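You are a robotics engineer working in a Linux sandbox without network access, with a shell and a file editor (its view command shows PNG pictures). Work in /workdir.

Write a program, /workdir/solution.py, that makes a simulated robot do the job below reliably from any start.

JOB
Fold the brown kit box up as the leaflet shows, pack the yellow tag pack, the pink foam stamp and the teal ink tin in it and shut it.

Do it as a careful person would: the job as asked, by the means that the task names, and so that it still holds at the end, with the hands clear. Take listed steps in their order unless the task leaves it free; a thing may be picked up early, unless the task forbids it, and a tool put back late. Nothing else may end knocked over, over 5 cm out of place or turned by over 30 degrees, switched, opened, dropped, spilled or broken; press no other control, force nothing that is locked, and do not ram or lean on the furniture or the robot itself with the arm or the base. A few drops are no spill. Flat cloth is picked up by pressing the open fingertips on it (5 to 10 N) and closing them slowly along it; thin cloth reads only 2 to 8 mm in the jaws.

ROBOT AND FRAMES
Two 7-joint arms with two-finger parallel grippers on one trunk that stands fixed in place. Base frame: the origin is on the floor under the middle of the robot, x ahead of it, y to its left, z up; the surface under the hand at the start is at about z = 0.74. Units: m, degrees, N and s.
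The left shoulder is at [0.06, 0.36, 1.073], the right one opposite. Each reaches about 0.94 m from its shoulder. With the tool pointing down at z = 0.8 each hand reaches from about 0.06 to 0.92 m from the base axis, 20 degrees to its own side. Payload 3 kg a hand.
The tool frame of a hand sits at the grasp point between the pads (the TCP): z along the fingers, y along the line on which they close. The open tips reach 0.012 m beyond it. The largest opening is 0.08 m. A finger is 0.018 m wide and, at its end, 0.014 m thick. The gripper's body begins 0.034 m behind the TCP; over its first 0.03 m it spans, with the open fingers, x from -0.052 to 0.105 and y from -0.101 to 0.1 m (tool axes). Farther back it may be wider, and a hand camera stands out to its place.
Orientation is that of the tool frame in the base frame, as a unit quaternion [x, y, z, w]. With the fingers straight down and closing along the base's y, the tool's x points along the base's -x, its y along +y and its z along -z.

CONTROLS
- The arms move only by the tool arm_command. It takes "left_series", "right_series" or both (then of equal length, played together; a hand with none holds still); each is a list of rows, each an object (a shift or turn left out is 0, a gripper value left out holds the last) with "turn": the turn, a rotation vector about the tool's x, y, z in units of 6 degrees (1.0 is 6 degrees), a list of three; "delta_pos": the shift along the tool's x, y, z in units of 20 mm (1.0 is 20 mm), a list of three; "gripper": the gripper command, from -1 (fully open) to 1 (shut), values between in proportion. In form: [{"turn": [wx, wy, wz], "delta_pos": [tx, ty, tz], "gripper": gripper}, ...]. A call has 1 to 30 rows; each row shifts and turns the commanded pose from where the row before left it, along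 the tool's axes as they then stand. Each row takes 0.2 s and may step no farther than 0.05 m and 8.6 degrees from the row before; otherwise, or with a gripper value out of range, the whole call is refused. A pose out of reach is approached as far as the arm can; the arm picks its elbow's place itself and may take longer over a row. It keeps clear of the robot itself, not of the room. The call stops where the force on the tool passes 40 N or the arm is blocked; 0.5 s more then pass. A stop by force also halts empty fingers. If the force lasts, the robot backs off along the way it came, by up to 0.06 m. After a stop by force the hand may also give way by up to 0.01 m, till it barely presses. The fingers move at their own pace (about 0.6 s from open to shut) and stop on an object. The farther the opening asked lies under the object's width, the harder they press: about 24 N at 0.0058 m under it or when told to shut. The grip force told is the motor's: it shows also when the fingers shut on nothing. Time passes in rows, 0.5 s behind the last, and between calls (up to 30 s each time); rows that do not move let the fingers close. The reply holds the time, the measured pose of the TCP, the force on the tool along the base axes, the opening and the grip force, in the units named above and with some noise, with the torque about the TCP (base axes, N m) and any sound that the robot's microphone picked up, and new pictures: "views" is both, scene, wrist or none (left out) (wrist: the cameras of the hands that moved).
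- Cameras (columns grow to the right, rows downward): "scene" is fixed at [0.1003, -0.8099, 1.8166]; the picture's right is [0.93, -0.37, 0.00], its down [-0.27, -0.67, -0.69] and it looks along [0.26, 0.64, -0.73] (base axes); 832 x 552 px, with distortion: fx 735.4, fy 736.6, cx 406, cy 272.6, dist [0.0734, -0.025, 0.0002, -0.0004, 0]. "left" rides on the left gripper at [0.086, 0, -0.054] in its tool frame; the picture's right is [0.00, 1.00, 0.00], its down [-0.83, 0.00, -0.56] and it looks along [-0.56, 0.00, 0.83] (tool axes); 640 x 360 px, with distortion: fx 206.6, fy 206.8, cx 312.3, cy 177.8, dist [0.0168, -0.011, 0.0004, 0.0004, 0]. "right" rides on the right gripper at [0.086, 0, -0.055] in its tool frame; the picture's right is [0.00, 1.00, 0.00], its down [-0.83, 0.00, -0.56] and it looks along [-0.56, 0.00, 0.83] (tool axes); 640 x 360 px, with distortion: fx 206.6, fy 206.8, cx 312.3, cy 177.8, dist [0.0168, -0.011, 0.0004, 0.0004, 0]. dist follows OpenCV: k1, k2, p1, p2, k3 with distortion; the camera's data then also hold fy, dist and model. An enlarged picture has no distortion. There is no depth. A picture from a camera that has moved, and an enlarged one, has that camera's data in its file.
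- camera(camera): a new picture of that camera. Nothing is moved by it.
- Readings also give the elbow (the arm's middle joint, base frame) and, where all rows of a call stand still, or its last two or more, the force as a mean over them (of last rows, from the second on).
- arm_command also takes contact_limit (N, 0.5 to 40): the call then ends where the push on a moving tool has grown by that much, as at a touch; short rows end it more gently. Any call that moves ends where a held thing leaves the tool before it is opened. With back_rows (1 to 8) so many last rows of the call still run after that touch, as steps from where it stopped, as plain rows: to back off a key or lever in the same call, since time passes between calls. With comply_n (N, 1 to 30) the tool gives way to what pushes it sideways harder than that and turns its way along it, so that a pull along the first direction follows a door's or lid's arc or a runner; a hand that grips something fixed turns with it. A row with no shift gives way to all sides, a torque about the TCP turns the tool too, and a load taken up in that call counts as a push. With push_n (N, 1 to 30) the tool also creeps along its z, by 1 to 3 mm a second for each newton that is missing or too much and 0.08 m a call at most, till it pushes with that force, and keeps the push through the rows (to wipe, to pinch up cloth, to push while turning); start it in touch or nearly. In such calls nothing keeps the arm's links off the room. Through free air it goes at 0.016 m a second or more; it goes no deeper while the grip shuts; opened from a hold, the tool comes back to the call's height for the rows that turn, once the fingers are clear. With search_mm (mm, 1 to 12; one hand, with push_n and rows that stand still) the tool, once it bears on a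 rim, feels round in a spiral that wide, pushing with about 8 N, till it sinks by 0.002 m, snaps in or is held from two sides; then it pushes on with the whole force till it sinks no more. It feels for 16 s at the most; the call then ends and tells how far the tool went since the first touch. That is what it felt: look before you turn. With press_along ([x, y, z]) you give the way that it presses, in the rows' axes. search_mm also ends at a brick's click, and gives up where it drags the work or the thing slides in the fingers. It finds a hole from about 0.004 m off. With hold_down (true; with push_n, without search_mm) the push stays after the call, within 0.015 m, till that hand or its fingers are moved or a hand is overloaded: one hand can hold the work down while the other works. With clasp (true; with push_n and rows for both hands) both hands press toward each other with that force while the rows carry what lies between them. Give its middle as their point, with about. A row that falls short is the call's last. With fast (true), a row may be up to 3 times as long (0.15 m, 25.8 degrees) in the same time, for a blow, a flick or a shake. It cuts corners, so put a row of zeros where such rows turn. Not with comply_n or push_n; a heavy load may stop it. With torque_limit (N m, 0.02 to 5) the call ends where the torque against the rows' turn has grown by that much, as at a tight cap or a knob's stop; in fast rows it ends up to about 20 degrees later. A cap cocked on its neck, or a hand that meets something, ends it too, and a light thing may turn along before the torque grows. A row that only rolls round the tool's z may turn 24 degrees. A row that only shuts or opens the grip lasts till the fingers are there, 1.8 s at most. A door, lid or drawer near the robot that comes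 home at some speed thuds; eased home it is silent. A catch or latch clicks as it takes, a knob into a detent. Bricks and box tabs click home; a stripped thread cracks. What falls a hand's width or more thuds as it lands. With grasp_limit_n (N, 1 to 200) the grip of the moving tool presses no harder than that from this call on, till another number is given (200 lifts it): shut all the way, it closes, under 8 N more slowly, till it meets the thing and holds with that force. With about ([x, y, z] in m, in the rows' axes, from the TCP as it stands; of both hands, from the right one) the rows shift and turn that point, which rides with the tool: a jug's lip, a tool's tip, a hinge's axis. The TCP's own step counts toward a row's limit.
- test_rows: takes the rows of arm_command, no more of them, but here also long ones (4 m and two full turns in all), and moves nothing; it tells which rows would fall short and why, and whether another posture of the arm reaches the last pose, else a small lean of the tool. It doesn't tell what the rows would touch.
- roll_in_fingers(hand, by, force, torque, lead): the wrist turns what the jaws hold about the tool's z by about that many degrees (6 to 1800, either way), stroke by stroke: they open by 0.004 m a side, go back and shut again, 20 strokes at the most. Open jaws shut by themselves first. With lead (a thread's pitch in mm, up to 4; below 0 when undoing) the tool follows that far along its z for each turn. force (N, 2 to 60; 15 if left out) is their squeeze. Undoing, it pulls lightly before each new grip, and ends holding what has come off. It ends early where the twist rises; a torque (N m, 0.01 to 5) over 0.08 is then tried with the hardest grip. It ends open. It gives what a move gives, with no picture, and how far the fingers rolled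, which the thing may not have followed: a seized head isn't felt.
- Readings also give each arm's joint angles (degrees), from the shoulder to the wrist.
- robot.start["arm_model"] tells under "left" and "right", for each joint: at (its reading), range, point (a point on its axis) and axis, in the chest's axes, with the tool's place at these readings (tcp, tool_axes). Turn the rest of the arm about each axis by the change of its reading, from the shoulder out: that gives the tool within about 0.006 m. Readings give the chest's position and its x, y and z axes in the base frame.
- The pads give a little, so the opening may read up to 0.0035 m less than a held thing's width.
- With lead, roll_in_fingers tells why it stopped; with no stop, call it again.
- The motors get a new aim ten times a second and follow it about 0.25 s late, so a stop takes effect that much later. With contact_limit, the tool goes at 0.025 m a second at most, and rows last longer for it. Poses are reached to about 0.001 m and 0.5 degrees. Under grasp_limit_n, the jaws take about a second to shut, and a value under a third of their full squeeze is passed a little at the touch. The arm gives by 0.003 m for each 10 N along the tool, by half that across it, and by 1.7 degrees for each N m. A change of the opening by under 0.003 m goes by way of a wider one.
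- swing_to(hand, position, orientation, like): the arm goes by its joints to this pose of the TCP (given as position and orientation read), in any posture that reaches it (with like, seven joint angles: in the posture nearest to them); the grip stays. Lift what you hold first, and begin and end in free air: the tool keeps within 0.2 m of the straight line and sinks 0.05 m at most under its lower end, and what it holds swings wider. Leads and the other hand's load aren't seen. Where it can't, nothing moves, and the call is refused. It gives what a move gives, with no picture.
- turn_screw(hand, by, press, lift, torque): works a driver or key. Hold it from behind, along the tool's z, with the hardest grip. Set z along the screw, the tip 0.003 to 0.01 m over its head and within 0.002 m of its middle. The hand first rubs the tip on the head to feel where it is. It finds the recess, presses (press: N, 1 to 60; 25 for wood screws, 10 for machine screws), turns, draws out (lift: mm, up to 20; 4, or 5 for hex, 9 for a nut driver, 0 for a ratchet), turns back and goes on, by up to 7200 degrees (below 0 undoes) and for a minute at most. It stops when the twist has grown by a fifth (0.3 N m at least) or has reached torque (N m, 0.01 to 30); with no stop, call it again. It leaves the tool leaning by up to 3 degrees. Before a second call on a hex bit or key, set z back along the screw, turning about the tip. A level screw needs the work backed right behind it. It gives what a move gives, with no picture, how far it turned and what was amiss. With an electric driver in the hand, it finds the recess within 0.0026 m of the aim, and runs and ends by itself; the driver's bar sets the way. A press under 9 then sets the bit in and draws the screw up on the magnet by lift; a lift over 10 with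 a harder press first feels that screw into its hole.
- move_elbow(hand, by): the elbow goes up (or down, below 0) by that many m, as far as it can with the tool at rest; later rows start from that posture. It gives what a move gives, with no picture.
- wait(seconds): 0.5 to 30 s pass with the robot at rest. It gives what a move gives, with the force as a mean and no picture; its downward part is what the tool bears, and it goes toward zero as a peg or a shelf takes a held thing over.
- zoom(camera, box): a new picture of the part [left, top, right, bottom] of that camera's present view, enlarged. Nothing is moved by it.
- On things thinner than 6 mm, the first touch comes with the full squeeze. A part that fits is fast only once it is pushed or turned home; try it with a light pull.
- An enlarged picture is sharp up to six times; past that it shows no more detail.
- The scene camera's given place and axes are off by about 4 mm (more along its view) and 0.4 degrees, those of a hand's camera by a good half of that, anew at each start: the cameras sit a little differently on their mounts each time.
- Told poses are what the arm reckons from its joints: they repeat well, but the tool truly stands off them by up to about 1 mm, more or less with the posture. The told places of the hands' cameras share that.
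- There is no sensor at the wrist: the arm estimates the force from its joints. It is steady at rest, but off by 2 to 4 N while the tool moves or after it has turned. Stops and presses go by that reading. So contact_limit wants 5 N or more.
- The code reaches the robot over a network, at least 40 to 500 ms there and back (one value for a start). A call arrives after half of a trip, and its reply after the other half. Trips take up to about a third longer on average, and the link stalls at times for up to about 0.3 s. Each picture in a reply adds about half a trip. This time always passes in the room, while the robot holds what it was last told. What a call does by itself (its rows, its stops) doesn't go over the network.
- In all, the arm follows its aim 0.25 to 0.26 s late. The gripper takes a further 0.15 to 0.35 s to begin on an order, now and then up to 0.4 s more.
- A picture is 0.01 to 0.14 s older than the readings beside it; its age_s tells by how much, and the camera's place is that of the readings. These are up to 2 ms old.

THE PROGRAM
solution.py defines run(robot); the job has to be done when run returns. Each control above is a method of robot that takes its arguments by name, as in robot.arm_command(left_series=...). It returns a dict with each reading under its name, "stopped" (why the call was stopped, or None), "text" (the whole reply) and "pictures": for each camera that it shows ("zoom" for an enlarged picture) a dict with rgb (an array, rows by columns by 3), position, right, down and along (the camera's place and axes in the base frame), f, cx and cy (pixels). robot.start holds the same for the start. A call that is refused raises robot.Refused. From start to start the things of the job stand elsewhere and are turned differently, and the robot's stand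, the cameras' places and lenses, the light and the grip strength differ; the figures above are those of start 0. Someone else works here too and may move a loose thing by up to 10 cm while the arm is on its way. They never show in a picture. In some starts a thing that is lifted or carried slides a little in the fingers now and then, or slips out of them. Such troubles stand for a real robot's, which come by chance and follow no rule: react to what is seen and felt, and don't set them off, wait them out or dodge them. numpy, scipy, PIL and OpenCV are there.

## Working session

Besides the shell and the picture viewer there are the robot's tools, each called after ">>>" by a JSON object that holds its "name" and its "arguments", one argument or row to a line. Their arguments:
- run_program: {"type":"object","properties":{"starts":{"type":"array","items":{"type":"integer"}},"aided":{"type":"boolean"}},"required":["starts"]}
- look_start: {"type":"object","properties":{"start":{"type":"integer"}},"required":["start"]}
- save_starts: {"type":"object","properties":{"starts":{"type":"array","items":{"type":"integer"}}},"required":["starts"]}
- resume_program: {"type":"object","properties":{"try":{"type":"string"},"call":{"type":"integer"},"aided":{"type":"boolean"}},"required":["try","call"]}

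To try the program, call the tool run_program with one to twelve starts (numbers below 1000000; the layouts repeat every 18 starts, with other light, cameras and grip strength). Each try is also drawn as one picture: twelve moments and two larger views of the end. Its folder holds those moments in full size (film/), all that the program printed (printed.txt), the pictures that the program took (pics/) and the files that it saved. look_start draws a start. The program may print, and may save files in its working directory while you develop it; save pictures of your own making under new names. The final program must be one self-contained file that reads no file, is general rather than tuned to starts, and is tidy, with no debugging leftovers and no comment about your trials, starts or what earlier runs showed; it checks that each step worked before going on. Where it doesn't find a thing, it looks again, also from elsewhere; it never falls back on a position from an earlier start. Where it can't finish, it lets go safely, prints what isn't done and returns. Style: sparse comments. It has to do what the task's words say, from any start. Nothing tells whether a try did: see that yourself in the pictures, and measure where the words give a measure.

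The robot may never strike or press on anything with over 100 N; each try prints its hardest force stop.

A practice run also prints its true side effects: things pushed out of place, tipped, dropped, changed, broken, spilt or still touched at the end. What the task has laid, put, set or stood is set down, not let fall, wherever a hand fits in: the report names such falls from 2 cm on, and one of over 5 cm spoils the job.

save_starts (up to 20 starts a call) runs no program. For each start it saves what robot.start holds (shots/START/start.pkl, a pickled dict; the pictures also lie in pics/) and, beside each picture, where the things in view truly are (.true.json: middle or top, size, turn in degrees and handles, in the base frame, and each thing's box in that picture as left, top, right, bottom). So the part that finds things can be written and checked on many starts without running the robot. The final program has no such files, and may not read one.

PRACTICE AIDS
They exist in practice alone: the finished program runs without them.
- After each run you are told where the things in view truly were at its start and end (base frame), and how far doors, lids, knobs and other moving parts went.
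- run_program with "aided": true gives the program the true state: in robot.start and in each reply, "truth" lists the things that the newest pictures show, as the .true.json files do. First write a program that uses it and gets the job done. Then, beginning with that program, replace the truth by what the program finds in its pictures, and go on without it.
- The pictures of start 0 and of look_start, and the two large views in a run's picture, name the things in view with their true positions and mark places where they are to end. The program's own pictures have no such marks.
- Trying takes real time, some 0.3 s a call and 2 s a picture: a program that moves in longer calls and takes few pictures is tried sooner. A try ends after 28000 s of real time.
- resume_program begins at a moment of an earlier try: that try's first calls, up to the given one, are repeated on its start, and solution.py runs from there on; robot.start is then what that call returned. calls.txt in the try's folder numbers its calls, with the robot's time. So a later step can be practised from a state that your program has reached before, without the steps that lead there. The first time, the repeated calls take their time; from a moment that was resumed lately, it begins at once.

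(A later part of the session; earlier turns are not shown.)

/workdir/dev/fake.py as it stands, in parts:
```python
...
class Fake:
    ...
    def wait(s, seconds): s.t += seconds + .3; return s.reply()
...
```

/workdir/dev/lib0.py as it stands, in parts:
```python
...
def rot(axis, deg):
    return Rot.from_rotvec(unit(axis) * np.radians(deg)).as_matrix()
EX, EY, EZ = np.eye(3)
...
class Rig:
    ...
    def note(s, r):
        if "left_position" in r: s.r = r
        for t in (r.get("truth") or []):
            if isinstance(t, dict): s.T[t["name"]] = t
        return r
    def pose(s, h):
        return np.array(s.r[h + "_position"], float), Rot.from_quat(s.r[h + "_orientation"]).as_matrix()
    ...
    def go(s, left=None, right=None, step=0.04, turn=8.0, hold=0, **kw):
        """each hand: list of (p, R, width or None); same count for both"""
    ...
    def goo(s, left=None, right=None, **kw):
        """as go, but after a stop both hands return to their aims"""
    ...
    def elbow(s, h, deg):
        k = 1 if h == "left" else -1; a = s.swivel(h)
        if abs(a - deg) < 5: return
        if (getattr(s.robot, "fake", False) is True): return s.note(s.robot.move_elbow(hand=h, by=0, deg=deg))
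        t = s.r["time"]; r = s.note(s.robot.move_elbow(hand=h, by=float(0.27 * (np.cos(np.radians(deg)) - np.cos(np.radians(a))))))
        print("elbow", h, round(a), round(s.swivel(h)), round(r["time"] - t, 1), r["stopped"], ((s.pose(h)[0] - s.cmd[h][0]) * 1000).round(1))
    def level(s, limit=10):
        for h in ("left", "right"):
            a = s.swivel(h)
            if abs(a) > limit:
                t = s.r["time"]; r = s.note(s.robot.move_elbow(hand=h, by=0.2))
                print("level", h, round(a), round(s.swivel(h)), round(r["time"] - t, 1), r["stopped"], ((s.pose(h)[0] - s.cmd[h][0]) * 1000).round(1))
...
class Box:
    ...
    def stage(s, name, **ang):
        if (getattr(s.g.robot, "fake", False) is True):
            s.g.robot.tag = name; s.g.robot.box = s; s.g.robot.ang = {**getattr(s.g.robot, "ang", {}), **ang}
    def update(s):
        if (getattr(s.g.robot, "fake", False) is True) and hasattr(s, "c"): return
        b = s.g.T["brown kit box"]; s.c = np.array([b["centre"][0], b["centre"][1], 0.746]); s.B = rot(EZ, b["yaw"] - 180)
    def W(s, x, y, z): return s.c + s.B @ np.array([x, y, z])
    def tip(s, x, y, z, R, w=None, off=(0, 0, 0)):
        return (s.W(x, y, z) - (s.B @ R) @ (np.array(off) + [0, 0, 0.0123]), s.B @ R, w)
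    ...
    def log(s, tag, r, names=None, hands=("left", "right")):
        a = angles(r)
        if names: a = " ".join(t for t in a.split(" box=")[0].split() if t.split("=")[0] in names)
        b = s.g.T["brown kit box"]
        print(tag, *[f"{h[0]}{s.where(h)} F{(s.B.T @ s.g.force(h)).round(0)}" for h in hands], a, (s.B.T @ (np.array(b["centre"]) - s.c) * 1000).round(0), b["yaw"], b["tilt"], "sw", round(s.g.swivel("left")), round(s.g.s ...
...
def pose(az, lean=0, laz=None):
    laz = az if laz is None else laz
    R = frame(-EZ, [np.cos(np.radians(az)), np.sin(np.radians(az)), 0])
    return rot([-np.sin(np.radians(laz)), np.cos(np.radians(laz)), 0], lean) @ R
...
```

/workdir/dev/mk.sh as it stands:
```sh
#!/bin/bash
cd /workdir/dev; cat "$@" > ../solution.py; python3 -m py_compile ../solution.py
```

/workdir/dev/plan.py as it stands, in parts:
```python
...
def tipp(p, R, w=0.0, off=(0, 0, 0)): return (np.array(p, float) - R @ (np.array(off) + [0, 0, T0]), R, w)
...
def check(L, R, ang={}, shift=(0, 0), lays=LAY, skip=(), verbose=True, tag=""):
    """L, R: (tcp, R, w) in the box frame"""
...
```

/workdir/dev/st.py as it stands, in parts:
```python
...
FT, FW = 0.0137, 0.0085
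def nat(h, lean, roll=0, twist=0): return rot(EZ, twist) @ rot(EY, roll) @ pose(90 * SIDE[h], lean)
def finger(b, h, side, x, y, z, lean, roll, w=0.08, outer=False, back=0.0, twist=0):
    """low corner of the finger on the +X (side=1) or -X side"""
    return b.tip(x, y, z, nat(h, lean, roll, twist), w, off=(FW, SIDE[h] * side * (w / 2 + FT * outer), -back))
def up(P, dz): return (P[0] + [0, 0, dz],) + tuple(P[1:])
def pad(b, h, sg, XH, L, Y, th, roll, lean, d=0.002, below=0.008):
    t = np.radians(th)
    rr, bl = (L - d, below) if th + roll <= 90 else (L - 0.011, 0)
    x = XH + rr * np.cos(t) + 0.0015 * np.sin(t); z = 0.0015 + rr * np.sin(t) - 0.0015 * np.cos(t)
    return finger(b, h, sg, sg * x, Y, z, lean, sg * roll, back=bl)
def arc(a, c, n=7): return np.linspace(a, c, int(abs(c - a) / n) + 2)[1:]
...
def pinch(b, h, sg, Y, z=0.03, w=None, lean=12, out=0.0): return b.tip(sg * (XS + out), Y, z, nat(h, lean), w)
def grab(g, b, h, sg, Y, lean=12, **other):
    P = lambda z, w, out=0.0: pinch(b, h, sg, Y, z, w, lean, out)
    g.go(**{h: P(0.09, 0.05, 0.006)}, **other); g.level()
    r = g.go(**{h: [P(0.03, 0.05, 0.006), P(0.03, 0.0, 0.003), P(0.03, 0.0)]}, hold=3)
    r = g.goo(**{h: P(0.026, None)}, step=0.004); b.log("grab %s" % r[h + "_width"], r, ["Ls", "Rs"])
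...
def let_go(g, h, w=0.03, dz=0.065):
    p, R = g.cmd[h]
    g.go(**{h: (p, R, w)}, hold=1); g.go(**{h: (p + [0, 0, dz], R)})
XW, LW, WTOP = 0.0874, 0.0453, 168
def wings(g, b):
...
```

```bash
cd /workdir; sed -n 74,125p runs/039_start3/calls.txt | tr '\n' ';'; echo; cat runs/039_start3/printed.txt | cut -c1-170 | head -50; tail -22 runs/039_start3/solution.py; cat dev/arm.py | sed -n 1,107p
```

```text
74 169.4 s arm_command;75 171.2 s arm_command;76 173.0 s arm_command;77 174.7 s arm_command;78 176.5 s arm_command;79 177.6 s arm_command;80 180.6 s arm_command;81 182.1 s arm_command;82 184.2 s arm_command;83 185.6 s arm_command;84 187.5 s arm_command;85 188.3 s arm_command;86 189.5 s arm_command;87 194.2 s arm_command;88 198.8 s wait;89 201.1 s arm_command;90 203.3 s arm_command;91 208.5 s arm_command;92 213.1 s wait;93 215.6 s arm_command;94 217.8 s arm_command;95 219.2 s arm_command;96 220.1 s arm_command;97 223.0 s arm_command;98 224.8 s arm_command;99 227.1 s arm_command;100 228.7 s arm_command;101 230.6 s arm_command;102 233.4 s arm_command;103 237.6 s arm_command;104 243.1 s wait;105 245.3 s arm_command;106 247.0 s arm_command;107 249.3 s arm_command;108 251.3 s arm_command;109 253.8 s arm_command;110 256.8 s arm_command;111 258.4 s arm_command;
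SHORT left 11 2
grab 0.0025 l[92.3 50.4 29.9] F[-5. -0.  8.] r[-135.4 -102.6   99.9] F[-2.  1. -0.] Ls=90 Rs=89 [ 1. -0.  2.] -177.0 0 sw 10 0
top l[93.  50.  30.3] F[-3. -1.  8.] r[-60.3 -43.2  29. ] F[-2.  0.  0.] Ls=90 Rs=89 Lbe=-12 Rbe=161 [ 2. -0.  1.] -177.0 0 sw 11 7
back l[93.2 50.2 30.2] F[-2. -2.  7.] r[ -55.6 -106.3   84.7] F[-1.  1.  0.] Ls=90 Rs=89 Rbe=93 [ 2. -0.  2.] -177.0 0 sw 11 3
top l[93.  50.  30.2] F[-1. -2. 10.] r[ 57.4 -41.4  28.5] F[-1.  0. -1.] Ls=90 Rs=89 Lbe=155 Rbe=93 [ 2. -0.  2.] -177.0 0 sw 11 11
back l[93.2 50.1 30.2] F[-0. -2.  8.] r[  52.1 -106.3   83.7] F[-0.  2. -0.] Ls=90 Lbe=90 Rbe=93 [ 2. -1.  1.] -177.0 0 sw 11 9
seesaw l[ -79. -179.    4.] F[-4.  1. 14.] r[  98.6 -248.3   19.6] F[-0.  2.  0.] Bw=-0 Lid=-0 Lw=0 Rw=-9 [0. 0. 6.] -177.0 2 sw -2 9
hold l[ -79.7 -179.8    3.8] F[-6.  1. 19.] r[  89.3 -251.4   16.9] F[ 9. -3. -3.] Bw=-0 Lid=0 Lw=14 Rw=0 [ 1. -2.  2.] -178.0 0 sw 3 9
45 l[ -79.8 -179.8    3.7] F[-6.  2. 19.] r[  79.7 -251.8   40.3] F[ 7. -3.  0.] Bw=-0 Lid=0 Lw=43 Rw=0 [ 1. -2.  2.] -178.0 0 sw 3 8
top l[ -79.6 -179.9    3.8] F[-5.  1. 18.] r[  15.3 -251.5   28.8] F[-2.  2.  5.] Bw=-0 Lid=0 Lw=162 Rw=0 [ 2. -2.  1.] -178.0 0 sw 3 8
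back l[ -78.7 -180.2    3.9] F[-4.  0. 18.] r[  53.2 -251.4   51.3] F[-2.  0. -1.] Bw=-0 Lid=0 Lw=95 Rw=0 [ 3. -2.  1.] -178.0 0 sw 2 8
pin l[ -78.3 -179.2    3.9] F[-4. -0. 18.] r[  51.  -275.7   10.1] F[-1.  2. 20.] Bw=-0 Lid=0 Lw=95 Rw=0 [0. 0. 1.] -178.0 0 sw 3 15
45 l[ -82.3 -198.9   36.8] F[-10.   2.  -0.] r[  51.8 -276.1   10.3] F[ 2.  2. 21.] Bw=-0 Lid=-0 Lw=95 Rw=36 [ 5. -0.  2.] -179.0 0 sw -6 15
TEXT  the arm would meet the other arm; short by 0.004 m and 0.0 degrees)']
Traceback (most recent call last):
  File "solution.py", line 392, in run
    wings(g, b); nearw(g, b); flap(g, b); back_wall(g, b); shut(g, b)
                 ~~~~~^^^^^^
  File "solution.py", line 313, in nearw
    r = g.goo(left=[pad(b, "left", -1, XW, LW, YP, t, 20, LP if t < 135 else 4) for t in arc(45, WTOP)], step=0.01); b.log("top", r, N)
  File "solution.py", line 73, in goo
    r = s.go(left=left, right=right, **kw)
  File "solution.py", line 58, in go
    if "short" in r["text"] and not r["stopped"]: raise RuntimeError("short")
                                                  ^^^^^^^^^^^^^^^^^^^^^^^^^^^
RuntimeError: short
    b.stage("shut3", Lid=40)
    r = g.go(left=[top(0.06), top(0.065, 0.04), top(0.1, 0.12)]); b.log("free", r, N)
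    for a, c in ((40, 55), (55, 65), (65, 75), (75, 85), (85, 90), (90, 93)):
        b.stage("shut%d" % c, Lid=min(c, 90))
        r = g.goo(right=[lid_pose(b, X, t) for t in arc(a, c, 3)], step=0.006); b.log(str(c), r, N)
    r = g.note(g.robot.wait(seconds=5)); b.log("top", r, N); print(r["text"][-60:])
    r = g.go(right=up(g.cmd["right"], 0.02), step=0.004); b.log("up", r, N)
    r = g.go(right=up(g.cmd["right"], 0.12), views="both"); b.log("up", r, N)
    r = g.note(g.robot.wait(seconds=5)); b.log("top", r, N)
def dry(robot):
    g = Rig(robot); b = Box(g); b.c = b.W(-.08, 0, 0)
    g.go(left=b.tip(-0.05, 0.076, 0.12, DOWN, 0.0), right=pinch(b, "right", 1, -0.04, 0.09)); g.level()
    b.stage("bears", Ls=90, Rs=90, Lfe=90, Rfe=90, Fw=90, Wt=90, Iw=90); back_ears(g, b)
    b.stage("carry", Lbe=85, Rbe=85); g.go(right=up(g.cmd["right"], .02)); carry(g, b, "left", 0, 0.08); let_go(g, "left")
    wings(g, b); nearw(g, b); flap(g, b); back_wall(g, b); shut(g, b)
def run(robot):
    g = Rig(robot); b = Box(g)
    p, R = g.cmd["right"]; g.cmd["right"] = (p - [0, 0, .003], R)
    g.go(left=[up(g.cmd["left"], 0.012), b.tip(-0.04, 0.14, 0.085, DOWN)])
    back_ears(g, b)
    carry(g, b, "left", 0, 0.08); let_go(g, "left"); b.update()
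    wings(g, b); nearw(g, b); flap(g, b); back_wall(g, b); shut(g, b)
"""offline Franka model (left arm mirrored in y)"""
import numpy as np
from scipy.spatial.transform import Rotation as Rot
from scipy.spatial import ConvexHull
from scipy.optimize import least_squares
SH = np.array([0.06, -0.36, 1.073]); M = np.diag([1., -1, 1])
def rz(a): c, s = np.cos(a), np.sin(a); return np.array([[c, -s, 0], [s, c, 0], [0, 0, 1]])
def rx(a): c, s = np.cos(a), np.sin(a); return np.array([[1, 0, 0], [0, c, -s], [0, s, c]])
DH = [(0, 0, 0), (0, 0, -90), (0, .316, 90), (.0825, 0, 90), (-.0825, .384, -90), (0, 0, 90), (.088, 0, 90)]
LO = np.array([-164, -99, -164, 6, -164, -33, -209.]); HI = np.array([164, 99, 164, 174, 164, 179, 119.])
def fk(q):
    """right arm; q readings in degrees -> list of (p,R) for links 1..7 and the tool"""
    t = np.radians([q[0], q[1], q[2], -q[3], q[4], 180 - q[5] + 0, q[6]])
    t[5] = np.radians(180 - q[5])
    p, R, out = SH.copy(), np.eye(3), []
    for (a, d, al), th in zip(DH, t):
        p = p + R[:, 0] * a; R = R @ rx(np.radians(al)); p = p + R[:, 2] * d; R = R @ rz(th); out.append((p, R))
    out.append((p + R[:, 2] * 0.207, R @ rz(np.pi)))
    return out
def mir(p, R): return M @ p, M @ R @ M
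def ik(h, p, R, q0=None, swivel=0.0):
    if h == "left": p, R = mir(p, R)
    az = np.degrees(np.arctan2(p[1] - SH[1], p[0] - SH[0]))
    hd = (np.degrees(np.arctan2(R[1, 0], R[0, 0])) - 180 + 60) % 360 - 60
    q0 = np.array([az, 20, 0, 115, 0, 45, np.clip(az - hd, -205, 115)]) if q0 is None else q0
    def f(q):
        F = fk(q); w = F[4][0] - SH; n = np.cross([0, 0, 1], w); n /= np.linalg.norm(n)
        return np.r_[(F[7][0] - p) * 5, Rot.from_matrix(F[7][1].T @ R).as_rotvec(), ((F[3][0] - SH) @ n + swivel) * 2, 1e-4 * np.radians(q[2])]
    s = least_squares(f, np.clip(q0, LO + .1, HI - .1), bounds=(LO, HI))
    return s.x, np.abs(s.fun[:6]).max()

def jac(F):
    sg = np.array([1, 1, 1, -1, 1, -1, 1.])
    return np.array([np.r_[np.cross(F[i][1][:, 2], F[7][0] - F[i][0]), F[i][1][:, 2]] * sg[i] for i in range(7)]).T
def follow(h, q, p, R, W=np.ones(7), step=0.02, turn=4):
    """differential IK along the straight way to (p, R)"""
    if h == "left": p, R = mir(p, R)
    q = np.array(q, float); p0, R0 = fk(q)[7]; rv = Rot.from_matrix(R0.T @ R).as_rotvec()
    n = max(1, int(np.ceil(max(np.linalg.norm(p - p0) / step, np.degrees(np.linalg.norm(rv)) / turn))))
    for i in range(1, n + 1):
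        pi, Ri = p0 + (p - p0) * i / n, R0 @ Rot.from_rotvec(rv * i / n).as_matrix()
        for _ in range(6):
            F = fk(q); e = np.r_[pi - F[7][0], Rot.from_matrix(Ri @ F[7][1].T).as_rotvec()]
            if np.abs(e).max() < 2e-4: break
            J = jac(F) * W; free = np.ones(7)
            for _ in range(3):
                Jf = J * free; dq = np.degrees(W * free * (Jf.T @ np.linalg.solve(Jf @ Jf.T + 1e-5 * np.eye(6), e)))
                bad = (q + dq > HI) | (q + dq < LO)
                if not bad.any(): break
                free[bad] = 0
            q = np.clip(q + dq, LO, HI)
    return q, np.abs(e).max()
def cyl(a, b, r, n=12):
    a, b = np.array(a, float), np.array(b, float); z = (b - a) / np.linalg.norm(b - a)
    x = np.cross(z, [0.3, 0.5, 0.81]); x /= np.linalg.norm(x); y = np.cross(z, x)
    c = np.array([r * (np.cos(t) * x + np.sin(t) * y) for t in np.arange(n) * 2 * np.pi / n])
    return np.r_[a + c, b + c]
def box(x, y, z): return np.array([[i, j, k] for i in x for j in y for k in z], float)
T0 = 0.0123
def hand_parts(w):
    P = {"body": np.r_[box((-.02, .02), (-.101, .101), (-.034, -.034)), box((-.026, .026), (-.101, .101), (-.085, -.045)), box((-.032, .032), (-.04, .04), (-.10, -.04))],
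         "block": box((-.052, -.02), (-.016, .016), (-.078, -.038)),
         "cam": np.r_[box((.085, .113), (-.022, .022), (-.075, -.046)), box((.07, .07), (-.022, .022), (-.075, -.055))],
         "stalk": box((.02, .09), (-.008, .008), (-.10, -.075))}
    for s in (1, -1):
        P[f"f{s}"] = box((-.0087, .0087), (s * w / 2, s * (w / 2 + .0137)), (T0, T0 - .018))
        P[f"g{s}"] = np.r_[box((-.009, .009), (s * w / 2, s * (w / 2 + .0137)), (T0 - .018,)), box((-.0105, .0105), (s * w / 2, s * (w / 2 + .025)), (-.034,))]
    return P
LINKS = {2: {"l3": np.r_[cyl((0, 0, -.2), (0, 0, -.05), .056), cyl((.0825, .0, 0), (.0825, .11, 0), .056)]},
         3: {"l4": np.r_[cyl((0, 0, 0), (0, 0, .11), .056), cyl((-.0825, .08, 0), (-.0825, .125, 0), .056)]},
         4: {"l5a": np.r_[cyl((0, 0, -.26), (0, 0, -.21), .056), box((-.04, .04), (.03, .085), (-.13,))],
             "l5b": np.r_[box((-.035, .035), (.05, .085), (-.14,)), cyl((0, .05, 0), (0, .11, 0), .047), cyl((0, .11, 0), (0, .125, 0), .03)]},
         5: {"l6": np.r_[cyl((0, 0, -.04), (0, 0, .052), .047), cyl((.088, -.05, 0), (.088, .08, 0), .044)]},
         6: {"l7": cyl((0, 0, .05), (0, 0, .107), .044)}}
def parts(h, q, w=0.0):
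    F = fk(q); out = {}
    for i, d in LINKS.items():
        for k, V in d.items(): out[k] = V @ F[i][1].T + F[i][0]
    for k, V in hand_parts(w).items(): out[k] = V @ F[7][1].T + F[7][0]
    return {k: V @ M for k, V in out.items()} if h == "left" else out
def gap(A, B):
    """distance of two convex point sets (0 if they overlap), Gilbert's method"""
    v = A.mean(0) - B.mean(0); best = -1
    for _ in range(150):
        n = np.linalg.norm(v)
        if n < 3e-4: return 0.0
        s = A[np.argmin(A @ v)] - B[np.argmax(B @ v)]
        best = max(best, s @ v / n)
        if n - best < 4e-4: break
        d = s - v; v = v + d * np.clip(-(v @ d) / (d @ d), 0, 1)
    return max(best, 0.0)
def nearest(PA, PB, lim=0.06, k=1):
    res = []
    for a, A in PA.items():
        la, ha = A.min(0), A.max(0)
        for b, B in PB.items():
            if np.linalg.norm(np.maximum(0, np.maximum(la - B.max(0), B.min(0) - ha))) > lim: continue
            res.append((round(gap(A, B) * 1000), a, b))
    return sorted(res)[:k] or [(round(lim * 1000), "", "")]
if __name__ == "__main__":
    import json
    d = json.load(open("/workdir/runs/020_start3/cal.json"))
    e = d[0]; F = fk(e["right_joint angles"]); print(F[7][0], e["right_position"], F[3][0], e["right_elbow"], F[7][1].round(2), Rot.from_quat(e["right_orientation"]).as_matrix().round(2))
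    F = fk(e["left_joint angles"]); print(mir(*F[7]), e["left_position"], Rot.from_quat(e["left_orientation"]).as_matrix().round(2))
    for e in d:
        if e["tag"] in ("limit", "free"):
            print(e["tag"], nearest(parts("left", e["left_joint angles"]), parts("right", e["right_joint angles"]), k=2), round(np.linalg.norm(e["left_force"])), round(np.linalg.norm(e["right_force"])), len(e["text"]))
```

```bash
cd /workdir; cat runs/040_start3/printed.txt | cut -c1-170 | head -70; tail -12 runs/040_start3/solution.py
```

```text
elbow right 14 25 1.6 None [-0.3 -0.1 -0.1]
pin l[ -78.1 -179.1    3.9] F[-3. -1. 17.] r[  52.9 -275.4   10.3] F[-3.  4. 27.] Bw=-0 Lid=0 Lw=95 Rw=0 [ 1. -0.  1.] -178.0 0 sw 3 26
45 l[ -81.6 -197.4   35.9] F[-8.  1. -0.] r[  54.4 -276.    10.3] F[-1.  3. 26.] Bw=-0 Lid=-0 Lw=95 Rw=37 [ 4. -0.  2.] -178.0 0 sw -5 26
top l[ -16.  -198.7   25.1] F[-1. -1.  6.] r[  54.8 -276.1   10.3] F[ 1.  2. 25.] Bw=-0 Lid=-0 Lw=95 Rw=164 [ 5. -0.  1.] -179.0 0 sw -4 26
end l[ -53.  -197.2   86.5] F[-1. -3.  1.] r[  53.1 -275.6   80.5] F[-1.  2.  0.] Bw=-0 Lid=0 Lw=95 Rw=97 [ 5. -1.  1.] -179.0 0 sw -3 25
grab 0.0025 l[ -87.7 -212.7    4.5] F[-2. -1.  2.] r[ -52.5 -355.7   20.7] F[-0.  2.  1.] Bw=-0 Lid=0 Lw=95 Rw=91 Fl=1 [-1.  0.  2.] -179.0 0 sw 9 28
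lift l[ -86.7 -212.2   27.6] F[-2. -3.  0.] r[ -51.5 -355.9   11.3] F[0. 2. 1.] Bw=-0 Lid=-0 Lw=95 Rw=84 Fl=1 [-1.  0. 13.] -179.0 7 sw 9 28
[0.539, -0.269, 0.76]
under l[ -86.7 -212.2   27.5] F[-2. -3.  0.] r[ -51.9 -339.4    5.5] F[-1.  1. -0.] Bw=0 Lid=-0 Lw=95 Rw=84 Fl=1 [-1.  0. 13.] -179.0 7 sw 9 28
lowered l[ -86.5 -212.5    4.4] F[-7.  6. 26.] r[ -51.5 -338.1    4. ] F[ 1. -5. -1.] Bw=-0 Lid=0 Lw=95 Rw=94 Fl=13 [0. 0. 2.] -179.0 0 sw 11 28
60 l[ -86.  -212.7    4.4] F[-6.  5. 25.] r[ -51.4 -318.    28.7] F[-1. -1. -1.] Bw=-0 Lid=0 Lw=95 Rw=94 Fl=58 [0. 0. 2.] -179.0 0 sw 11 28
90 l[ -86.1 -212.9    4.1] F[-4.  4. 24.] r[ -51.7 -300.4   34.5] F[ 0. -1.  0.] Bw=-0 Lid=0 Lw=95 Rw=94 Fl=85 [0. 0. 2.] -179.0 0 sw 11 28
back l[ -85.9 -213.3    4.1] F[-4.  3. 24.] r[ -52.1 -338.6   27.7] F[-1.  2.  1.] Bw=-0 Lid=0 Lw=95 Rw=94 Fl=41 [0. 0. 2.] -179.0 0 sw 11 28
SHORT left 11 6
SHORT left 14 3
level right 28 12 1.8 None [ 0.1 -1.   0.1]
grab 0.0025 l[-91.6  39.3  30.2] F[-4. -2. 14.] r[ -69.1 -337.9   26.9] F[-1.  1.  0.] Ls=90 Rs=90 [0. 0. 1.] -177.0 0 sw 12 12
top l[-91.4  39.5  30.1] F[-1. -1.  8.] r[ -51.5 -258.9    9.4] F[-2. -7.  9.] Bw=0 Lid=-0 Lw=95 Rw=93 Fl=172 [ 1. -0.  2.] -176.0 0 sw 12 16
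top l[-91.3  39.9  30.3] F[-1.  0. 10.] r[ -50.8 -258.2    9.2] F[-1. -6.  9.] Bw=0 Lid=-0 Lw=95 Rw=93 Fl=172 [1. 1. 2.] -176.0 0 sw 12 16
back l[-91.6  39.4  30.2] F[-3. -3. 13.] r[ -52.2 -306.    65.3] F[-0.  2. -0.] Bw=0 Lid=-0 Lw=95 Rw=93 Fl=101 [0. 0. 2.] -177.0 0 sw 12 9
lift l[-92.2  40.2  49.6] F[-1. -3. -1.] r[ -50.6 -309.8   10.7] F[-1.  3.  2.] Lbe=89 Rbe=93 Bw=-2 Lid=-1 Lw=95 Rw=93 Fl=101 [-0. -2. 25.] -177.0 6 sw 18 14
[0.554, -0.242, 0.814]
under l[-91.9  40.   50.2] F[-1. -1. -1.] r[ -50.3 -293.7    8.7] F[-0.  0.  2.] Lbe=89 Rbe=93 Bw=-2 Lid=-0 Lw=95 Rw=93 Fl=117 [-0. -3. 26.] -177.0 6 sw 18 15
lowered l[-91.4  39.3  30.2] F[-4. -1. 15.] r[ -49.5 -291.2   10.6] F[-1. -2.  1.] Lbe=89 Rbe=93 Bw=4 Lid=4 Lw=95 Rw=93 Fl=101 [0. 0. 1.] -177.0 0 sw 12 15
bw30 l[-91.3  39.4  30.2] F[-5.  0. 18.] r[ -49.6 -265.7   88.3] F[-1. -1. -0.] Lbe=89 Rbe=93 Bw=18 Lid=15 Lw=95 Rw=93 Fl=101 [0. 0. 2.] -177.0 0 sw 12 8
bw60 l[-91.1  39.4  30.2] F[-2. -1. 11.] r[ -50.  -190.   164.6] F[-3.  1. -1.] Lbe=89 Rbe=93 Bw=50 Lid=14 Lw=95 Rw=93 Fl=101 [0. 0. 2.] -177.0 0 sw 12 2
bw90 l[-91.1  39.4  30.1] F[-2. -1. 13.] r[-49.3 -92.1 193.1] F[-0. -0.  0.] Lbe=89 Rbe=93 Bw=81 Lid=12 Lw=95 Rw=93 Fl=101 [ 1. -0.  2.] -177.0 0 sw 12 3
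bw98 l[-91.1  39.3  30.1] F[-1. -2. 12.] r[-49.7 -65.3 191.8] F[-1.  1.  1.] Lbe=90 Rbe=93 Bw=89 Lid=12 Lw=95 Rw=93 Fl=101 [ 1. -0.  2.] -177.0 0 sw 12 5
top l[-90.9  39.3  30.1] F[-2. -1. 13.] r[-49.6 -65.3 191.8] F[0. 1. 1.] Lbe=90 Rbe=93 Bw=90 Lid=10 Lw=95 Rw=93 Fl=101 [ 1. -0.  2.] -177.0 0 sw 12 5
back l[-90.9  39.3  30. ] F[-5.  1. 18.] r[ -49.7 -268.1   90.3] F[-1.  1.  3.] Rbe=93 Bw=40 Lid=2 Lw=95 Rw=93 Fl=101 [ 1. -0.  2.] -177.0 0 sw 12 7
SHORT left 6 1
SHORT left 7 2
held l[ 0.8 69.4 59.1] F[-5. -2. 24.] r[ -50.1 -267.5   90.5] F[-0.  1.  1.] Rbe=93 Bw=40 Lid=2 Lw=95 Rw=93 Fl=101 [0. 0. 1.] -177.0 0 sw 17 7
up l[ 1.  69.4 59.1] F[-4. -2. 23.] r[-19.5 -92.4 190.1] F[-3.  2.  1.] Rbe=93 Bw=84 Lid=6 Lw=95 Rw=93 Fl=101 [ 1. -0.  2.] -177.0 0 sw 17 6
40 l[ 1.2 69.9 59.1] F[-4. -2. 22.] r[-18.6  -5.  159.4] F[0. 0. 1.] Bw=90 Lid=38 Lw=95 Rw=93 Fl=101 [ 1. -0.  2.] -177.0 1 sw 17 10
free l[ -0.5 189.5 103.5] F[-3. -1. -0.] r[-18.5  -4.2 159.1] F[-0.  0.  2.] Bw=90 Lid=36 Lw=95 Rw=93 Fl=101 [1. 6. 1.] -178.0 0 sw 12 10
55 l[ -0.2 189.4 103.5] F[-2. -0. -0.] r[-18.8  20.8 133.9] F[-0.  0.  1.] Bw=90 Lid=50 Lw=95 Rw=93 Fl=101 [-0. 16.  1.] -178.0 0 sw 12 11
65 l[ -0.2 189.4 103.4] F[-2. -1.  0.] r[-19.   33.  112.7] F[-1.  2.  1.] Bw=90 Lid=61 Lw=95 Rw=93 Fl=101 [-1. 17.  1.] -178.0 0 sw 12 11
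75 l[ -0.3 189.4 103.4] F[-2. -0.  0.] r[-19.2  41.3  92.4] F[-1.  2.  0.] Bw=90 Lid=71 Lw=95 Rw=93 Fl=101 [-1. 17.  1.] -178.0 0 sw 12 11
85 l[ -0.3 189.4 103.5] F[-2. -0.  0.] r[-19.2  45.1  70.5] F[-2.  2.  1.] Bw=90 Lid=82 Lw=95 Rw=93 Fl=101 [-1. 17.  1.] -178.0 0 sw 12 11
90 l[ -0.3 189.4 103.4] F[-2.  0.  0.] r[-19.2  45.5  58.5] F[-1.  2.  1.] Bw=90 Lid=89 Lw=95 Rw=93 Fl=101 [-1. 17.  1.] -178.0 0 sw 12 12
93 l[ -0.3 189.4 103.5] F[-2.  0.  1.] r[-19.1  45.9  52.4] F[-2.  2.  3.] Bw=90 Lid=92 Lw=95 Rw=93 Fl=101 [-1. 17.  1.] -178.0 0 sw 12 12
top l[ -0.3 189.4 103.5] F[-2.  0.  1.] r[-18.9  45.9  52.4] F[-2.  2.  3.] Bw=90 Lid=92 Lw=95 Rw=93 Fl=101 [-1. 17.  1.] -178.0 0 sw 12 12
: [[1.0, 0.0, 0.0001], [0.0, 1.0, 0.0], [-0.0001, 0.0, 1.0]]
up l[ -0.2 189.4 103.4] F[-2. -0.  1.] r[-18.6  46.   71.2] F[-0.  2. -0.] Bw=89 Lid=84 Lw=95 Rw=93 Fl=101 [-0. 18.  1.] -178.0 0 sw 12 11
up l[ -0.1 189.4 103.3] F[-2. -1.  1.] r[-18.9  45.6 191.2] F[-1.  1.  2.] Rbe=89 Bw=50 Lid=54 Lw=95 Rw=93 Fl=101 [-1. 19.  1.] -178.0 0 sw 12 9
top l[ -0.2 189.4 103.4] F[-1. -1.  1.] r[-19.   45.8 191.2] F[-1.  1.  1.] Rbe=89 Bw=50 Lid=54 Lw=95 Rw=93 Fl=101 [-1. 19.  1.] -178.0 0 sw 12 9
    r = g.go(right=up(g.cmd["right"], 0.12), views="both"); b.log("up", r, N)
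    r = g.note(g.robot.wait(seconds=5)); b.log("top", r, N)
def dry(robot):
    g = Rig(robot); b = Box(g); b.c = b.W(-.08, 0, 0)
    g.go(left=b.tip(-0.05, 0.076, 0.12, DOWN, 0.0), right=pinch(b, "right", 1, -0.04, 0.09)); g.level()
    b.stage("bears", Ls=90, Rs=90, Lfe=90, Rfe=90, Fw=90, Wt=90, Iw=90); back_ears(g, b)
    b.stage("carry", Lbe=85, Rbe=85); g.go(right=up(g.cmd["right"], .02)); carry(g, b, "left", 0, 0.08); let_go(g, "left")
    wings(g, b); nearw(g, b); flap(g, b); back_wall(g, b); shut(g, b)
def run(robot):
    g = Rig(robot); b = Box(g)
    p, R = g.cmd["left"]; g.cmd["left"] = (p - [0, 0, .007], R)
    nearw(g, b); flap(g, b); back_wall(g, b); shut(g, b)
```

```bash
cd /workdir/dev; cp st.py st_old1.py; python3 - <<'E'
s=open('st.py').read()
a=s.index('XW, LW, WTOP =')
s=s[:a]+'''XW, LW, WTOP = 0.0874, 0.0453, 102
def wings(g, b):
    N = ["Bw", "Lid", "Lw", "Rw"]
    far = np.clip((b.c[0] - 0.46) / 0.18, 0, 1)
    YP, LP, LL, RO, TW = -0.26, 18, 6, 20 - 4 * far, 30
    b.stage("farw")
    see = finger(b, "left", -1, -0.130, -0.198, -0.008, LL, -6.2, outer=True, twist=TW)
    pre = pad(b, "right", 1, XW, LW, YP, 16, RO - 5, LP, d=-0.010, below=0.009)
    g.go(left=up(see, 0.08), right=up(pre, 0.08)); g.level()
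    g.go(left=up(see, 0.016), right=up(pre, 0.008))
    r = g.goo(left=see, right=pre, step=0.002, hold=1); b.log("seesaw", r, N)
    r = g.goo(right=pad(b, "right", 1, XW, LW, YP, 16, RO - 5, LP, d=0.003, below=0.009), step=0.003)
    pin = finger(b, "left", -1, -0.130, -0.198, -0.004, LL, 2, outer=True, twist=TW)
    r = g.goo(left=pin, step=0.002, turn=1.5, hold=1); b.log("hold", r, N)
    r = g.goo(right=[pad(b, "right", 1, XW, LW, YP, t, RO, LP, d=0.003) for t in arc(16, 45)], step=0.004, turn=3); b.log("45", r, N)
    r = g.goo(right=[pad(b, "right", 1, XW, LW, YP, t, RO, LP) for t in arc(45, WTOP)], step=0.01, hold=3); b.log("top", r, N)
    r = g.goo(right=[pad(b, "right", 1, XW, LW, YP, t, RO, LP) for t in arc(WTOP, 48, 12)], step=0.02); b.log("back", r, N)
def nearw(g, b):
    N = ["Bw", "Lid", "Lw", "Rw"]; LP = 22
    b.update(); b.stage("nearw", Lw=57)
    pin = finger(b, "right", -1, 0.0, -0.283, -0.010, LP, -8, outer=True)
    r = g.go(right=[up(g.cmd["right"], 0.025), up(pin, 0.06), up(pin, 0.03)]); g.elbow("right", 25); g.go(right=up(pin, 0.015))
    r = g.goo(right=pin, step=0.002, hold=1); b.log("pin", r, N)
    YP = -0.192; LP = 10
    pre = pad(b, "left", -1, XW, LW, YP, 0, 8, 2, d=-0.008, below=0.003)
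    r = g.go(left=[up(g.cmd["left"], 0.025), up(pre, 0.025), up(pre, 0.008)])
    r = g.goo(left=[pre, pad(b, "left", -1, XW, LW, YP, 0, 8, 2, d=0.003, below=0.003)], step=0.002)
    r = g.goo(left=[pad(b, "left", -1, XW, LW, YP, t, k, 2, d=d, below=bl) for t, k, bl, d in ((5, 15, .004, .003), (10, 20, .005, .0025), (20, 20, .007, .0015), (30, 20, .008, .001), (45, 20, .008, .001))], step=0.004, turn=3); b.log("45", r, N)
    r = g.goo(left=[pad(b, "left", -1, XW, LW, YP, t, 20, LP) for t in arc(45, WTOP + 4)], step=0.01, hold=3); b.log("top", r, N)
    r = g.goo(left=[pad(b, "left", -1, XW, LW, YP, 75, 20, 7), b.tip(-XW, YP, 0.018, nat("left", 7), 0.06)], step=0.02); b.log("back", r, N)

YL, LF = -0.2875, 0.0475
def push_pose(b, X, YH, zh, L, th, lean=25, gap=0.0, deep=0.009, inset=0.011):
    """right hand, shut, behind a panel hinged at (YH, zh) that points to -Y at th = 0"""
    t = np.radians(th); rr, bl = (L + gap, deep) if th + lean <= 90 else (L - inset, 0)
    return b.tip(X, YH - rr * np.cos(t) - 0.0015 * np.sin(t), zh + rr * np.sin(t) - 0.0015 * np.cos(t), nat("right", lean), 0.0, off=(-FW, 0, -bl))
def flap(g, b):
    N = ["Bw", "Lid", "Lw", "Rw", "Fl"]; X = -0.052; Y = -0.215
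    b.update(); b.stage("flap1", Rw=92)
    P = lambda z, w, inn=0.0, roll=0: b.tip(-XW + inn, Y, z, nat("left", 7, roll), w)
    F = lambda th, lean=25, **k: push_pose(b, X, YL, 0.0015, LF, th, lean, **k)
    r = g.go(left=[b.tip(-XW, -0.195, 0.007, nat("left", 7), 0.06), b.tip(-XW, -0.195, 0.007, nat("left", 7), 0.008)], hold=3); b.log("loose", r, N)
    g.go(right=[up(g.cmd["right"], 0.02), (up(g.cmd["right"], 0.03)[0] + b.B @ [0, -0.05, 0], None, 0.0), up(F(20, gap=0.02), 0.01)])
    r = g.go(left=[P(0.007, None), P(0.007, 0.0)], hold=3); b.log("grab %s" % r["left_width"], r, N)
    r = g.goo(left=P(0.03, None), right=F(20, gap=0.02), step=0.006); b.log("lift", r, N); print(g.T.get("brown kit box lid flap", {}).get("centre"))
    r = g.goo(right=F(20, gap=0.002), step=0.004); b.log("under", r, N)
    r = g.goo(left=P(-0.003, None, roll=3), right=F(20, gap=-0.002), step=0.003, hold=1); b.log("lowered", r, N)
    r = g.goo(right=[F(t, gap=-0.002) for t in arc(20, 60, 5)], step=0.005); b.log("60", r, N)
    r = g.goo(right=[F(t) for t in arc(60, 88, 5)], step=0.005); b.log("90", r, N)
    r = g.goo(right=[F(t) for t in arc(88, 66, 10)] + [F(40, gap=0.012)], step=0.01); b.log("back", r, N)
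    let_go(g, "left", 0.06, 0.085)
    b.update(); b.stage("flap2", Fl=55, Rw=57)
    grab(g, b, "left", -1, 0.05, lean=15)
    r = g.goo(right=[F(t) for t in arc(40, 152, 7)], step=0.008); b.log("top", r, N)
    r = g.note(g.robot.wait(seconds=4)); b.log("top", r, N)
    r = g.goo(right=[F(t) for t in arc(150, 75, 12)] + [F(50, gap=0.015)], step=0.02, views="both"); b.log("back", r, N)
YB, ZB, LB, LD = -0.0815, 0.0546, 0.2075, 0.153
def lid_axes(ph):
    t = np.radians(ph); return np.array([0, np.sin(t), np.cos(t)]), np.array([0, np.cos(t), -np.sin(t)])
def on_lid(ph, X, r, d):
    u, n = lid_axes(ph); return np.array([X, YB, ZB]) + r * u + d * n
def back_wall(g, b):
    N = ["Lbe", "Rbe", "Bw", "Lid", "Lw", "Rw", "Fl"]; X = -0.083; Y = 0.05
    b.stage("backwall", Fl=88)
    F = lambda th, lean=25, **k: push_pose(b, X, YB, 0.0015, LB, th, lean, **{"deep": 0.013, "inset": 0.013, **k})
    g.go(right=[up(F(6.5, gap=0.035), 0.02), F(6.5, gap=0.018)])
    r = g.goo(left=pinch(b, "left", -1, Y, 0.03 + 0.02, lean=15 + 6), step=0.006, turn=2); b.log("lift", r, N); print(g.T.get("brown kit box lid flap", {}).get("centre"))
    r = g.goo(right=F(6.5, gap=0.002), step=0.004); b.log("under", r, N)
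    r = g.goo(left=pinch(b, "left", -1, Y, 0.024, lean=15), right=F(7, gap=-0.001), step=0.003, turn=1.5, hold=1); b.log("lowered", r, N)
    for a, c in ((7, 30), (30, 60), (60, 90)):
        b.stage("bw%d" % c, Bw=min(c, 90))
        r = g.goo(right=[F(t, gap=-0.001) for t in arc(a, c, 4)], step=0.015); b.log("bw%d" % c, r, N)
    G = lambda ph: b.tip(*on_lid(ph, X, 0.141, -0.0015), nat("right", 25), 0.0, off=(-FW, 0, 0))
    b.stage("prebend", Lid=20)
    r = g.goo(right=[G(t) for t in arc(0, 27, 5)], step=0.015, hold=5); b.log("lid", r, N)
    b.stage("bwback", Lid=10, Bw=70)
    r = g.goo(right=[G(t) for t in arc(27, 0, 8)] + [F(t, gap=0.003) for t in arc(90, 45, 8)], step=0.03, views="both"); b.log("back", r, N)
def vee(b, ph, X, r=0.10, roll=20, lean=None, w=0.08):
    """right hand, open: the near fingertip on the lid, the far one beside the wing at X"""
    lean = np.interp(ph, [20, 56, 80], [48, 34, 22]) if lean is None else lean
    R = pose(-90, lean) @ rot(EX, -roll); n = lid_axes(ph)[1]
    P = on_lid(ph, X - 0.075, r, -0.0015 - FW * abs(n @ R[:, 0]) - FT * max(0, n @ R[:, 1]))
    return b.tip(*P, R, w, off=(0, w / 2, 0))
def poke(b, ph, X, r=0.10, d=0.025, az=165, lean=35):
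    """left hand, shut: a corner of its tip against the near wing"""
    return b.tip(*on_lid(ph, -X, r, d), pose(az, lean), 0.0, off=(-FW, FT, 0))
def shut(g, b):
    N = ["Bw", "Lid", "Lw", "Rw", "Fl"]; XO, XI = 0.111, 0.0835
    b.stage("shut", Bw=52, Lid=14, Lw=57, Rw=57, Fl=88)
    let_go(g, "left", 0.03, 0.06); b.update()
    g.go(left=[up(poke(b, 40, XO + 0.04), 0.02)], right=[up(vee(b, -45, XO), 0.06), vee(b, -45, XO)]); g.level()
    b.stage("shut1", Bw=90, Lid=20)
    r = g.go(left=poke(b, 20, XO), right=[vee(b, t, XO) for t in arc(-45, 20, 8)], step=0.012, views="both"); b.log("20", r, N)
    b.stage("shut2", Lw=95, Rw=95)
    r = g.go(left=poke(b, 20, XI), right=vee(b, 20, XI), step=0.004); b.log("sq", r, N)
    for a, c in ((20, 32), (32, 42), (42, 50), (50, 58)):
        b.stage("shut%d" % c, Lid=(a + c) / 2)
        r = g.go(left=[poke(b, t, XI) for t in arc(a, c, 2.5)], right=[vee(b, t, XI) for t in arc(a, c, 2.5)], step=0.01, views="both" if c == 58 else "none"); b.log(str(c), r, N)
    b.stage("rel", Lid=58, Lw=90, Rw=90)
    r = g.go(left=[poke(b, 58, XI + 0.015), poke(b, 58, XI + 0.03)], right=[vee(b, 58, XI + 0.01, roll=16), vee(b, 58, XI + 0.01, roll=-5)], step=0.005); b.log("rel", r, N)
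    ramp = lambda y=0.0, z=0.0: b.tip(-0.035, 0.068 + y, 0.0685 + z, nat("left", 38), 0.0, off=(-FW, 0, 0))
    b.stage("ramp")
    r = g.go(left=[b.tip(-0.12, 0.10, 0.10, pose(130, 35), 0.0), ramp(0.03, 0.01), ramp()], views="both"); b.log("ramp", r, N)
    for a, c in ((58, 68), (68, 78)):
        b.stage("shut%d" % c, Lid=(a + c) / 2, Fl=100)
        r = g.go(right=[vee(b, t, XI + 0.01, roll=-5) for t in arc(a, c, 2)], step=0.01); b.log(str(c), r, N)
    r = g.go(left=[ramp(0.02), ramp(0.08, 0.04)]); b.log("off", r, N)
    b.stage("home", Lid=85)
    r = g.goo(right=[vee(b, t, XI + 0.01, roll=-5) for t in arc(78, 93, 2)], step=0.01, hold=5); b.log("93", r, N); print(r["text"][-40:])
    r = g.go(right=up(g.cmd["right"], 0.02), step=0.004); b.log("up", r, N)
    r = g.go(right=up(g.cmd["right"], 0.12), views="both"); b.log("up", r, N)
    for i in range(2): r = g.note(g.robot.wait(seconds=15)); b.log("rest", r, N, ())
'''
open('st.py','w').write(s)
E
cat > m.py <<'E'
def dry(robot):
    g = Rig(robot); b = Box(g); b.c = b.W(-.08, 0.08, 0)
    g.go(left=pinch(b, "left", 1, 0.05, 0.1, 0.03), right=pinch(b, "right", 1, -0.1, 0.1)); g.level()
    b.stage("go", Ls=90, Rs=90, Lfe=90, Rfe=90, Fw=90, Wt=90, Iw=90, Lbe=90, Rbe=90)
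    wings(g, b); nearw(g, b); flap(g, b); back_wall(g, b); shut(g, b)
def run(robot):
    g = Rig(robot); b = Box(g)
    wings(g, b); nearw(g, b); flap(g, b); back_wall(g, b); shut(g, b)
E
./mk.sh lib0.py st.py m.py; python3 - <<'E'
import sys; sys.path.insert(0,'/workdir/dev')
from lib0 import *
R=pose(-90,40)@rot(EX,-20); print(R)
print(pose(165,35))
E
time python3 fake.py 3 2 16 8
```

```text
[[ 0.     -0.9397 -0.342 ]
 [-0.766  -0.2198  0.604 ]
 [-0.6428  0.262  -0.7198]]
[[-0.7912  0.2588  0.554 ]
 [ 0.212   0.9659 -0.1485]
 [-0.5736  0.     -0.8192]]
start    swl=13@16 swr=16@16 wall=29@8 arm=20:l5b-l5b@16
farw     swl=7@3 swr=5@2 arm=9:l5b-l5b@16 boxl=14:cam-Rs@2 zr=26:body@2
nearw    swl=10@3 sil=-12@2 swr=26@8 arm=4:l6-l5b@8 boxl=7:cam-Rs@2 zl=28:body@2 zr=9:cam@3
flap1    Jr=10:q4@2 swl=12@3 swr=31@2 arm=12:l6-l5b@8 hand=19:block-block@2 boxl=0:cam-Rbe@2 zr=9:cam@16
flap2    Jr=11:q4@2 swl=14@2 swr=31@2 wall=80@8 boxl=8:body-Wt@2 boxr=8:body-Fl@2 zr=21:cam@2
backwall Jr=11:q4@2 swl=21@2 swr=3@16 wall=59@8 boxl=6:body-Rs@2 boxr=9:body-Fl@2 zr=13:cam@2
bw30     Jr=7:q4@2 swl=15@2 swr=2@16 boxl=6:body-Rs@2 boxr=0:block-Fl@2
bw60     Jr=6:q4@2 swl=15@2 swr=1@8 boxl=6:body-Rs@2
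bw90     Jr=9:q4@2 swl=15@2 swr=1@16 boxl=6:body-Rs@2
prebend  swl=15@2 swr=2@8 arm=0:l5b-body@2 boxl=6:body-Rs@2
bwback   Jr=6:q4@2 swl=15@2 swr=2@8 arm=23:l5b-body@2 boxl=6:body-Rs@2 boxr=11:body-Fl@2
shut     Jl=0:q5@2 Jr=6:q4@2 swl=31@16 sil=-28@2 swr=5@8 wall=80@8 boxl=6:body-Rs@2 boxr=0:block-Fl@2
shut1    Jl=1:q6@2 swl=2@3 swr=7@8
shut2    Jl=3:q6@2 swl=1@3 swr=7@8 boxl=0:block-Fl@2 boxr=11:block-Lid@2
shut32   Jl=4:q6@2 swl=1@3 swr=7@8 boxl=0:block-Fl@2 boxr=1:block-Lid@2
shut42   Jl=3:q6@2 swl=2@16 sil=-14@8 swr=6@8 boxl=0:block-Lid@2 boxr=6:body-Lid@2
shut50   Jl=2:q6@2 swl=3@16 sil=-25@8 swr=6@8 boxl=1:body-Fl@2 boxr=10:body-Lid@2
shut58   Jl=0:q6@2 swl=4@16 sil=-31@8 swr=5@8 boxl=0:body-Fl@2 boxr=11:body-Lid@2
rel      Jl=0:q6@2 swl=4@16 sil=-30@8 swr=6@2 boxl=9:body-Fl@2
ramp     errl=116@3 Jl=0:q6@2 swl=68@16 sil=-54@8 swr=6@2 wall=-90@2 arm=45:l5b-l5b@8 boxl=11:block-Fl@2
shut68   swl=68@16 sil=-54@8 swr=6@2 wall=-90@2 arm=20:l5b-l5b@8 boxl=13:block-Fl@2
shut78   swl=69@16 sil=-54@8 swr=5@2 wall=-178@2 arm=0:l5b-l5b@8
home     swl=69@16 sil=-54@8 swr=3@2 wall=-178@2
time 166
real	0m6.341s
user	0m12.005s
sys	0m0.124s
```

```bash
cd /workdir/dev; cat > t.py <<'E'
from plan import *
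YB, ZB, FT, FW = -0.0815, 0.0546, 0.0137, 0.0085
def lid_axes(ph):
    t = np.radians(ph); return np.array([0, np.sin(t), np.cos(t)]), np.array([0, np.cos(t), -np.sin(t)])
def on_lid(ph, X, r, d):
    u, n = lid_axes(ph); return np.array([X, YB, ZB]) + r * u + d * n
def vee(ph, X, r=0.115, roll=20, lean=None, w=0.08):
    lean = np.interp(ph, [20, 56, 80], [48, 34, 22]) if lean is None else lean
    R = pose(-90, lean) @ rot(EX, -roll); n = lid_axes(ph)[1]
    P = on_lid(ph, X - 0.075, r, -0.0015 - FW * abs(n @ R[:, 0]) - FT * max(0, n @ R[:, 1]))
    return tipp(P, R, w, off=(0, w / 2, 0))
def pk(ph, X, lean, roll, twist=0, r=0.118, d=0.025):
    R = rot(EZ, twist) @ rot(EY, -roll) @ pose(90, lean)
    return tipp(on_lid(ph, -X, r, d), R, 0.0, off=(0, FT, 0))
L = [(0.521, -.045, 0), (.574, .065, 2), (.654, -.009, 10), (.548, .038, -6), (.727, 0, -5), (.598, -.098, 5)]
A = dict(Ls=90, Rs=90, Lfe=90, Rfe=90, Fw=90, Wt=90, Iw=90, Lbe=90, Rbe=90, Bw=90, Lw=95, Rw=95, Fl=88)
for lean, roll, tw in ((0, 20, 0), (15, 20, 0), (25, 20, 0), (15, 15, 0), (15, 20, 20), (15, 20, -20)):
    for ph in (20, 40, 58):
        check(pk(ph, .0835, lean, roll, tw), vee(ph, .0835), {**A, "Lid": ph}, shift=(-0.02, 0.0), lays=L, tag=f"{lean} {roll} {tw} ph{ph}")
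E
python3 t.py
```

```text
0 20 0 ph20 hh(37, body, body) arm(82, l6, l3) | l floor 161 box(0, g1, Rw) leaf(60, ) J4:27 | r floor 103 box(1, g-1, Lid) leaf(87, body) J2:42
0 20 0 ph40 hh(20, body, body) arm(83, l6, l5a) | l floor 133 box(0, g1, Rw) leaf(60, ) J4:25 | r floor 97 box(1, g-1, Lw) leaf(80, body) J2:36
0 20 0 ph58 hh(5, body, body) arm(72, l6, l5a) | l floor 100 box(0, g1, Rw) leaf(60, ) J4:27 | r floor 84 box(1, g-1, Lw) leaf(70, body) J2:24
15 20 0 ph20 hh(50, body, body) arm(60) | l floor 155 box(2, g1, Rw) leaf(60, ) J4:20 | r floor 103 box(1, g-1, Lid) leaf(87, body) J2:42
15 20 0 ph40 hh(35, body, body) arm(96, l7, body) | l floor 127 box(0, g1, Rw) leaf(60, ) J4:19 | r floor 97 box(1, g-1, Lw) leaf(80, body) J2:36
15 20 0 ph58 hh(21, body, body) arm(84, l7, body) | l floor 94 box(0, g1, Fl) leaf(60, ) J4:18 | r floor 84 box(1, g-1, Lw) leaf(70, body) J2:24
25 20 0 ph20 hh(58, body, body) arm(60) | l floor 149 box(2, g1, Rw) leaf(60, ) J6:23 | r floor 103 box(1, g-1, Lid) leaf(87, body) J2:42
25 20 0 ph40 hh(44, body, body) arm(94, l5b, l5a) | l floor 121 box(1, g1, Rw) leaf(60, ) J6:16 | r floor 97 box(1, g-1, Lw) leaf(80, body) J2:36 IK 0.009
25 20 0 ph58 hh(31, body, body) arm(56, l5b, l5b) | l floor 88 box(0, g1, Fl) leaf(60, ) J6:10 | r floor 84 box(1, g-1, Lw) leaf(70, body) J2:24
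15 15 0 ph20 hh(47, body, body) arm(60) | l floor 164 box(0, g1, Rw) leaf(60, ) J4:23 | r floor 103 box(1, g-1, Lid) leaf(87, body) J2:42
15 15 0 ph40 hh(33, body, body) arm(89, l7, body) | l floor 136 box(0, g1, Fl) leaf(60, ) J4:23 | r floor 97 box(1, g-1, Lw) leaf(80, body) J2:36
15 15 0 ph58 hh(18, body, body) arm(77, l7, body) | l floor 103 box(0, g1, Fl) leaf(60, ) J4:26 | r floor 84 box(1, g-1, Lw) leaf(70, body) J2:24 IK 0.002
15 20 20 ph20 hh(60, block, body) arm(60) | l floor 155 box(0, g1, Rw) leaf(60, ) J4:26 | r floor 103 box(1, g-1, Lid) leaf(87, body) J2:42
15 20 20 ph40 hh(50, body, body) arm(99) | l floor 127 box(0, g1, Rw) leaf(60, ) J4:27 | r floor 97 box(1, g-1, Lw) leaf(80, body) J2:36
15 20 20 ph58 hh(37, body, body) arm(99) | l floor 94 box(0, g1, Lid) leaf(60, ) J4:32 | r floor 84 box(1, g-1, Lw) leaf(70, body) J2:24
15 20 -20 ph20 hh(32, body, body) arm(60) | l floor 155 box(0, g1, Rw) leaf(60, ) J4:26 | r floor 103 box(1, g-1, Lid) leaf(87, body) J2:42
15 20 -20 ph40 hh(17, body, body) arm(92, body, l7) | l floor 127 box(0, g1, Fl) leaf(60, ) J4:26 | r floor 97 box(1, g-1, Lw) leaf(80, body) J2:36
15 20 -20 ph58 hh(3, body, body) arm(78, l5b, l5b) | l floor 94 box(0, body, Fl) leaf(60, ) J4:29 | r floor 84 box(1, g-1, Lw) leaf(70, body) J2:24
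```

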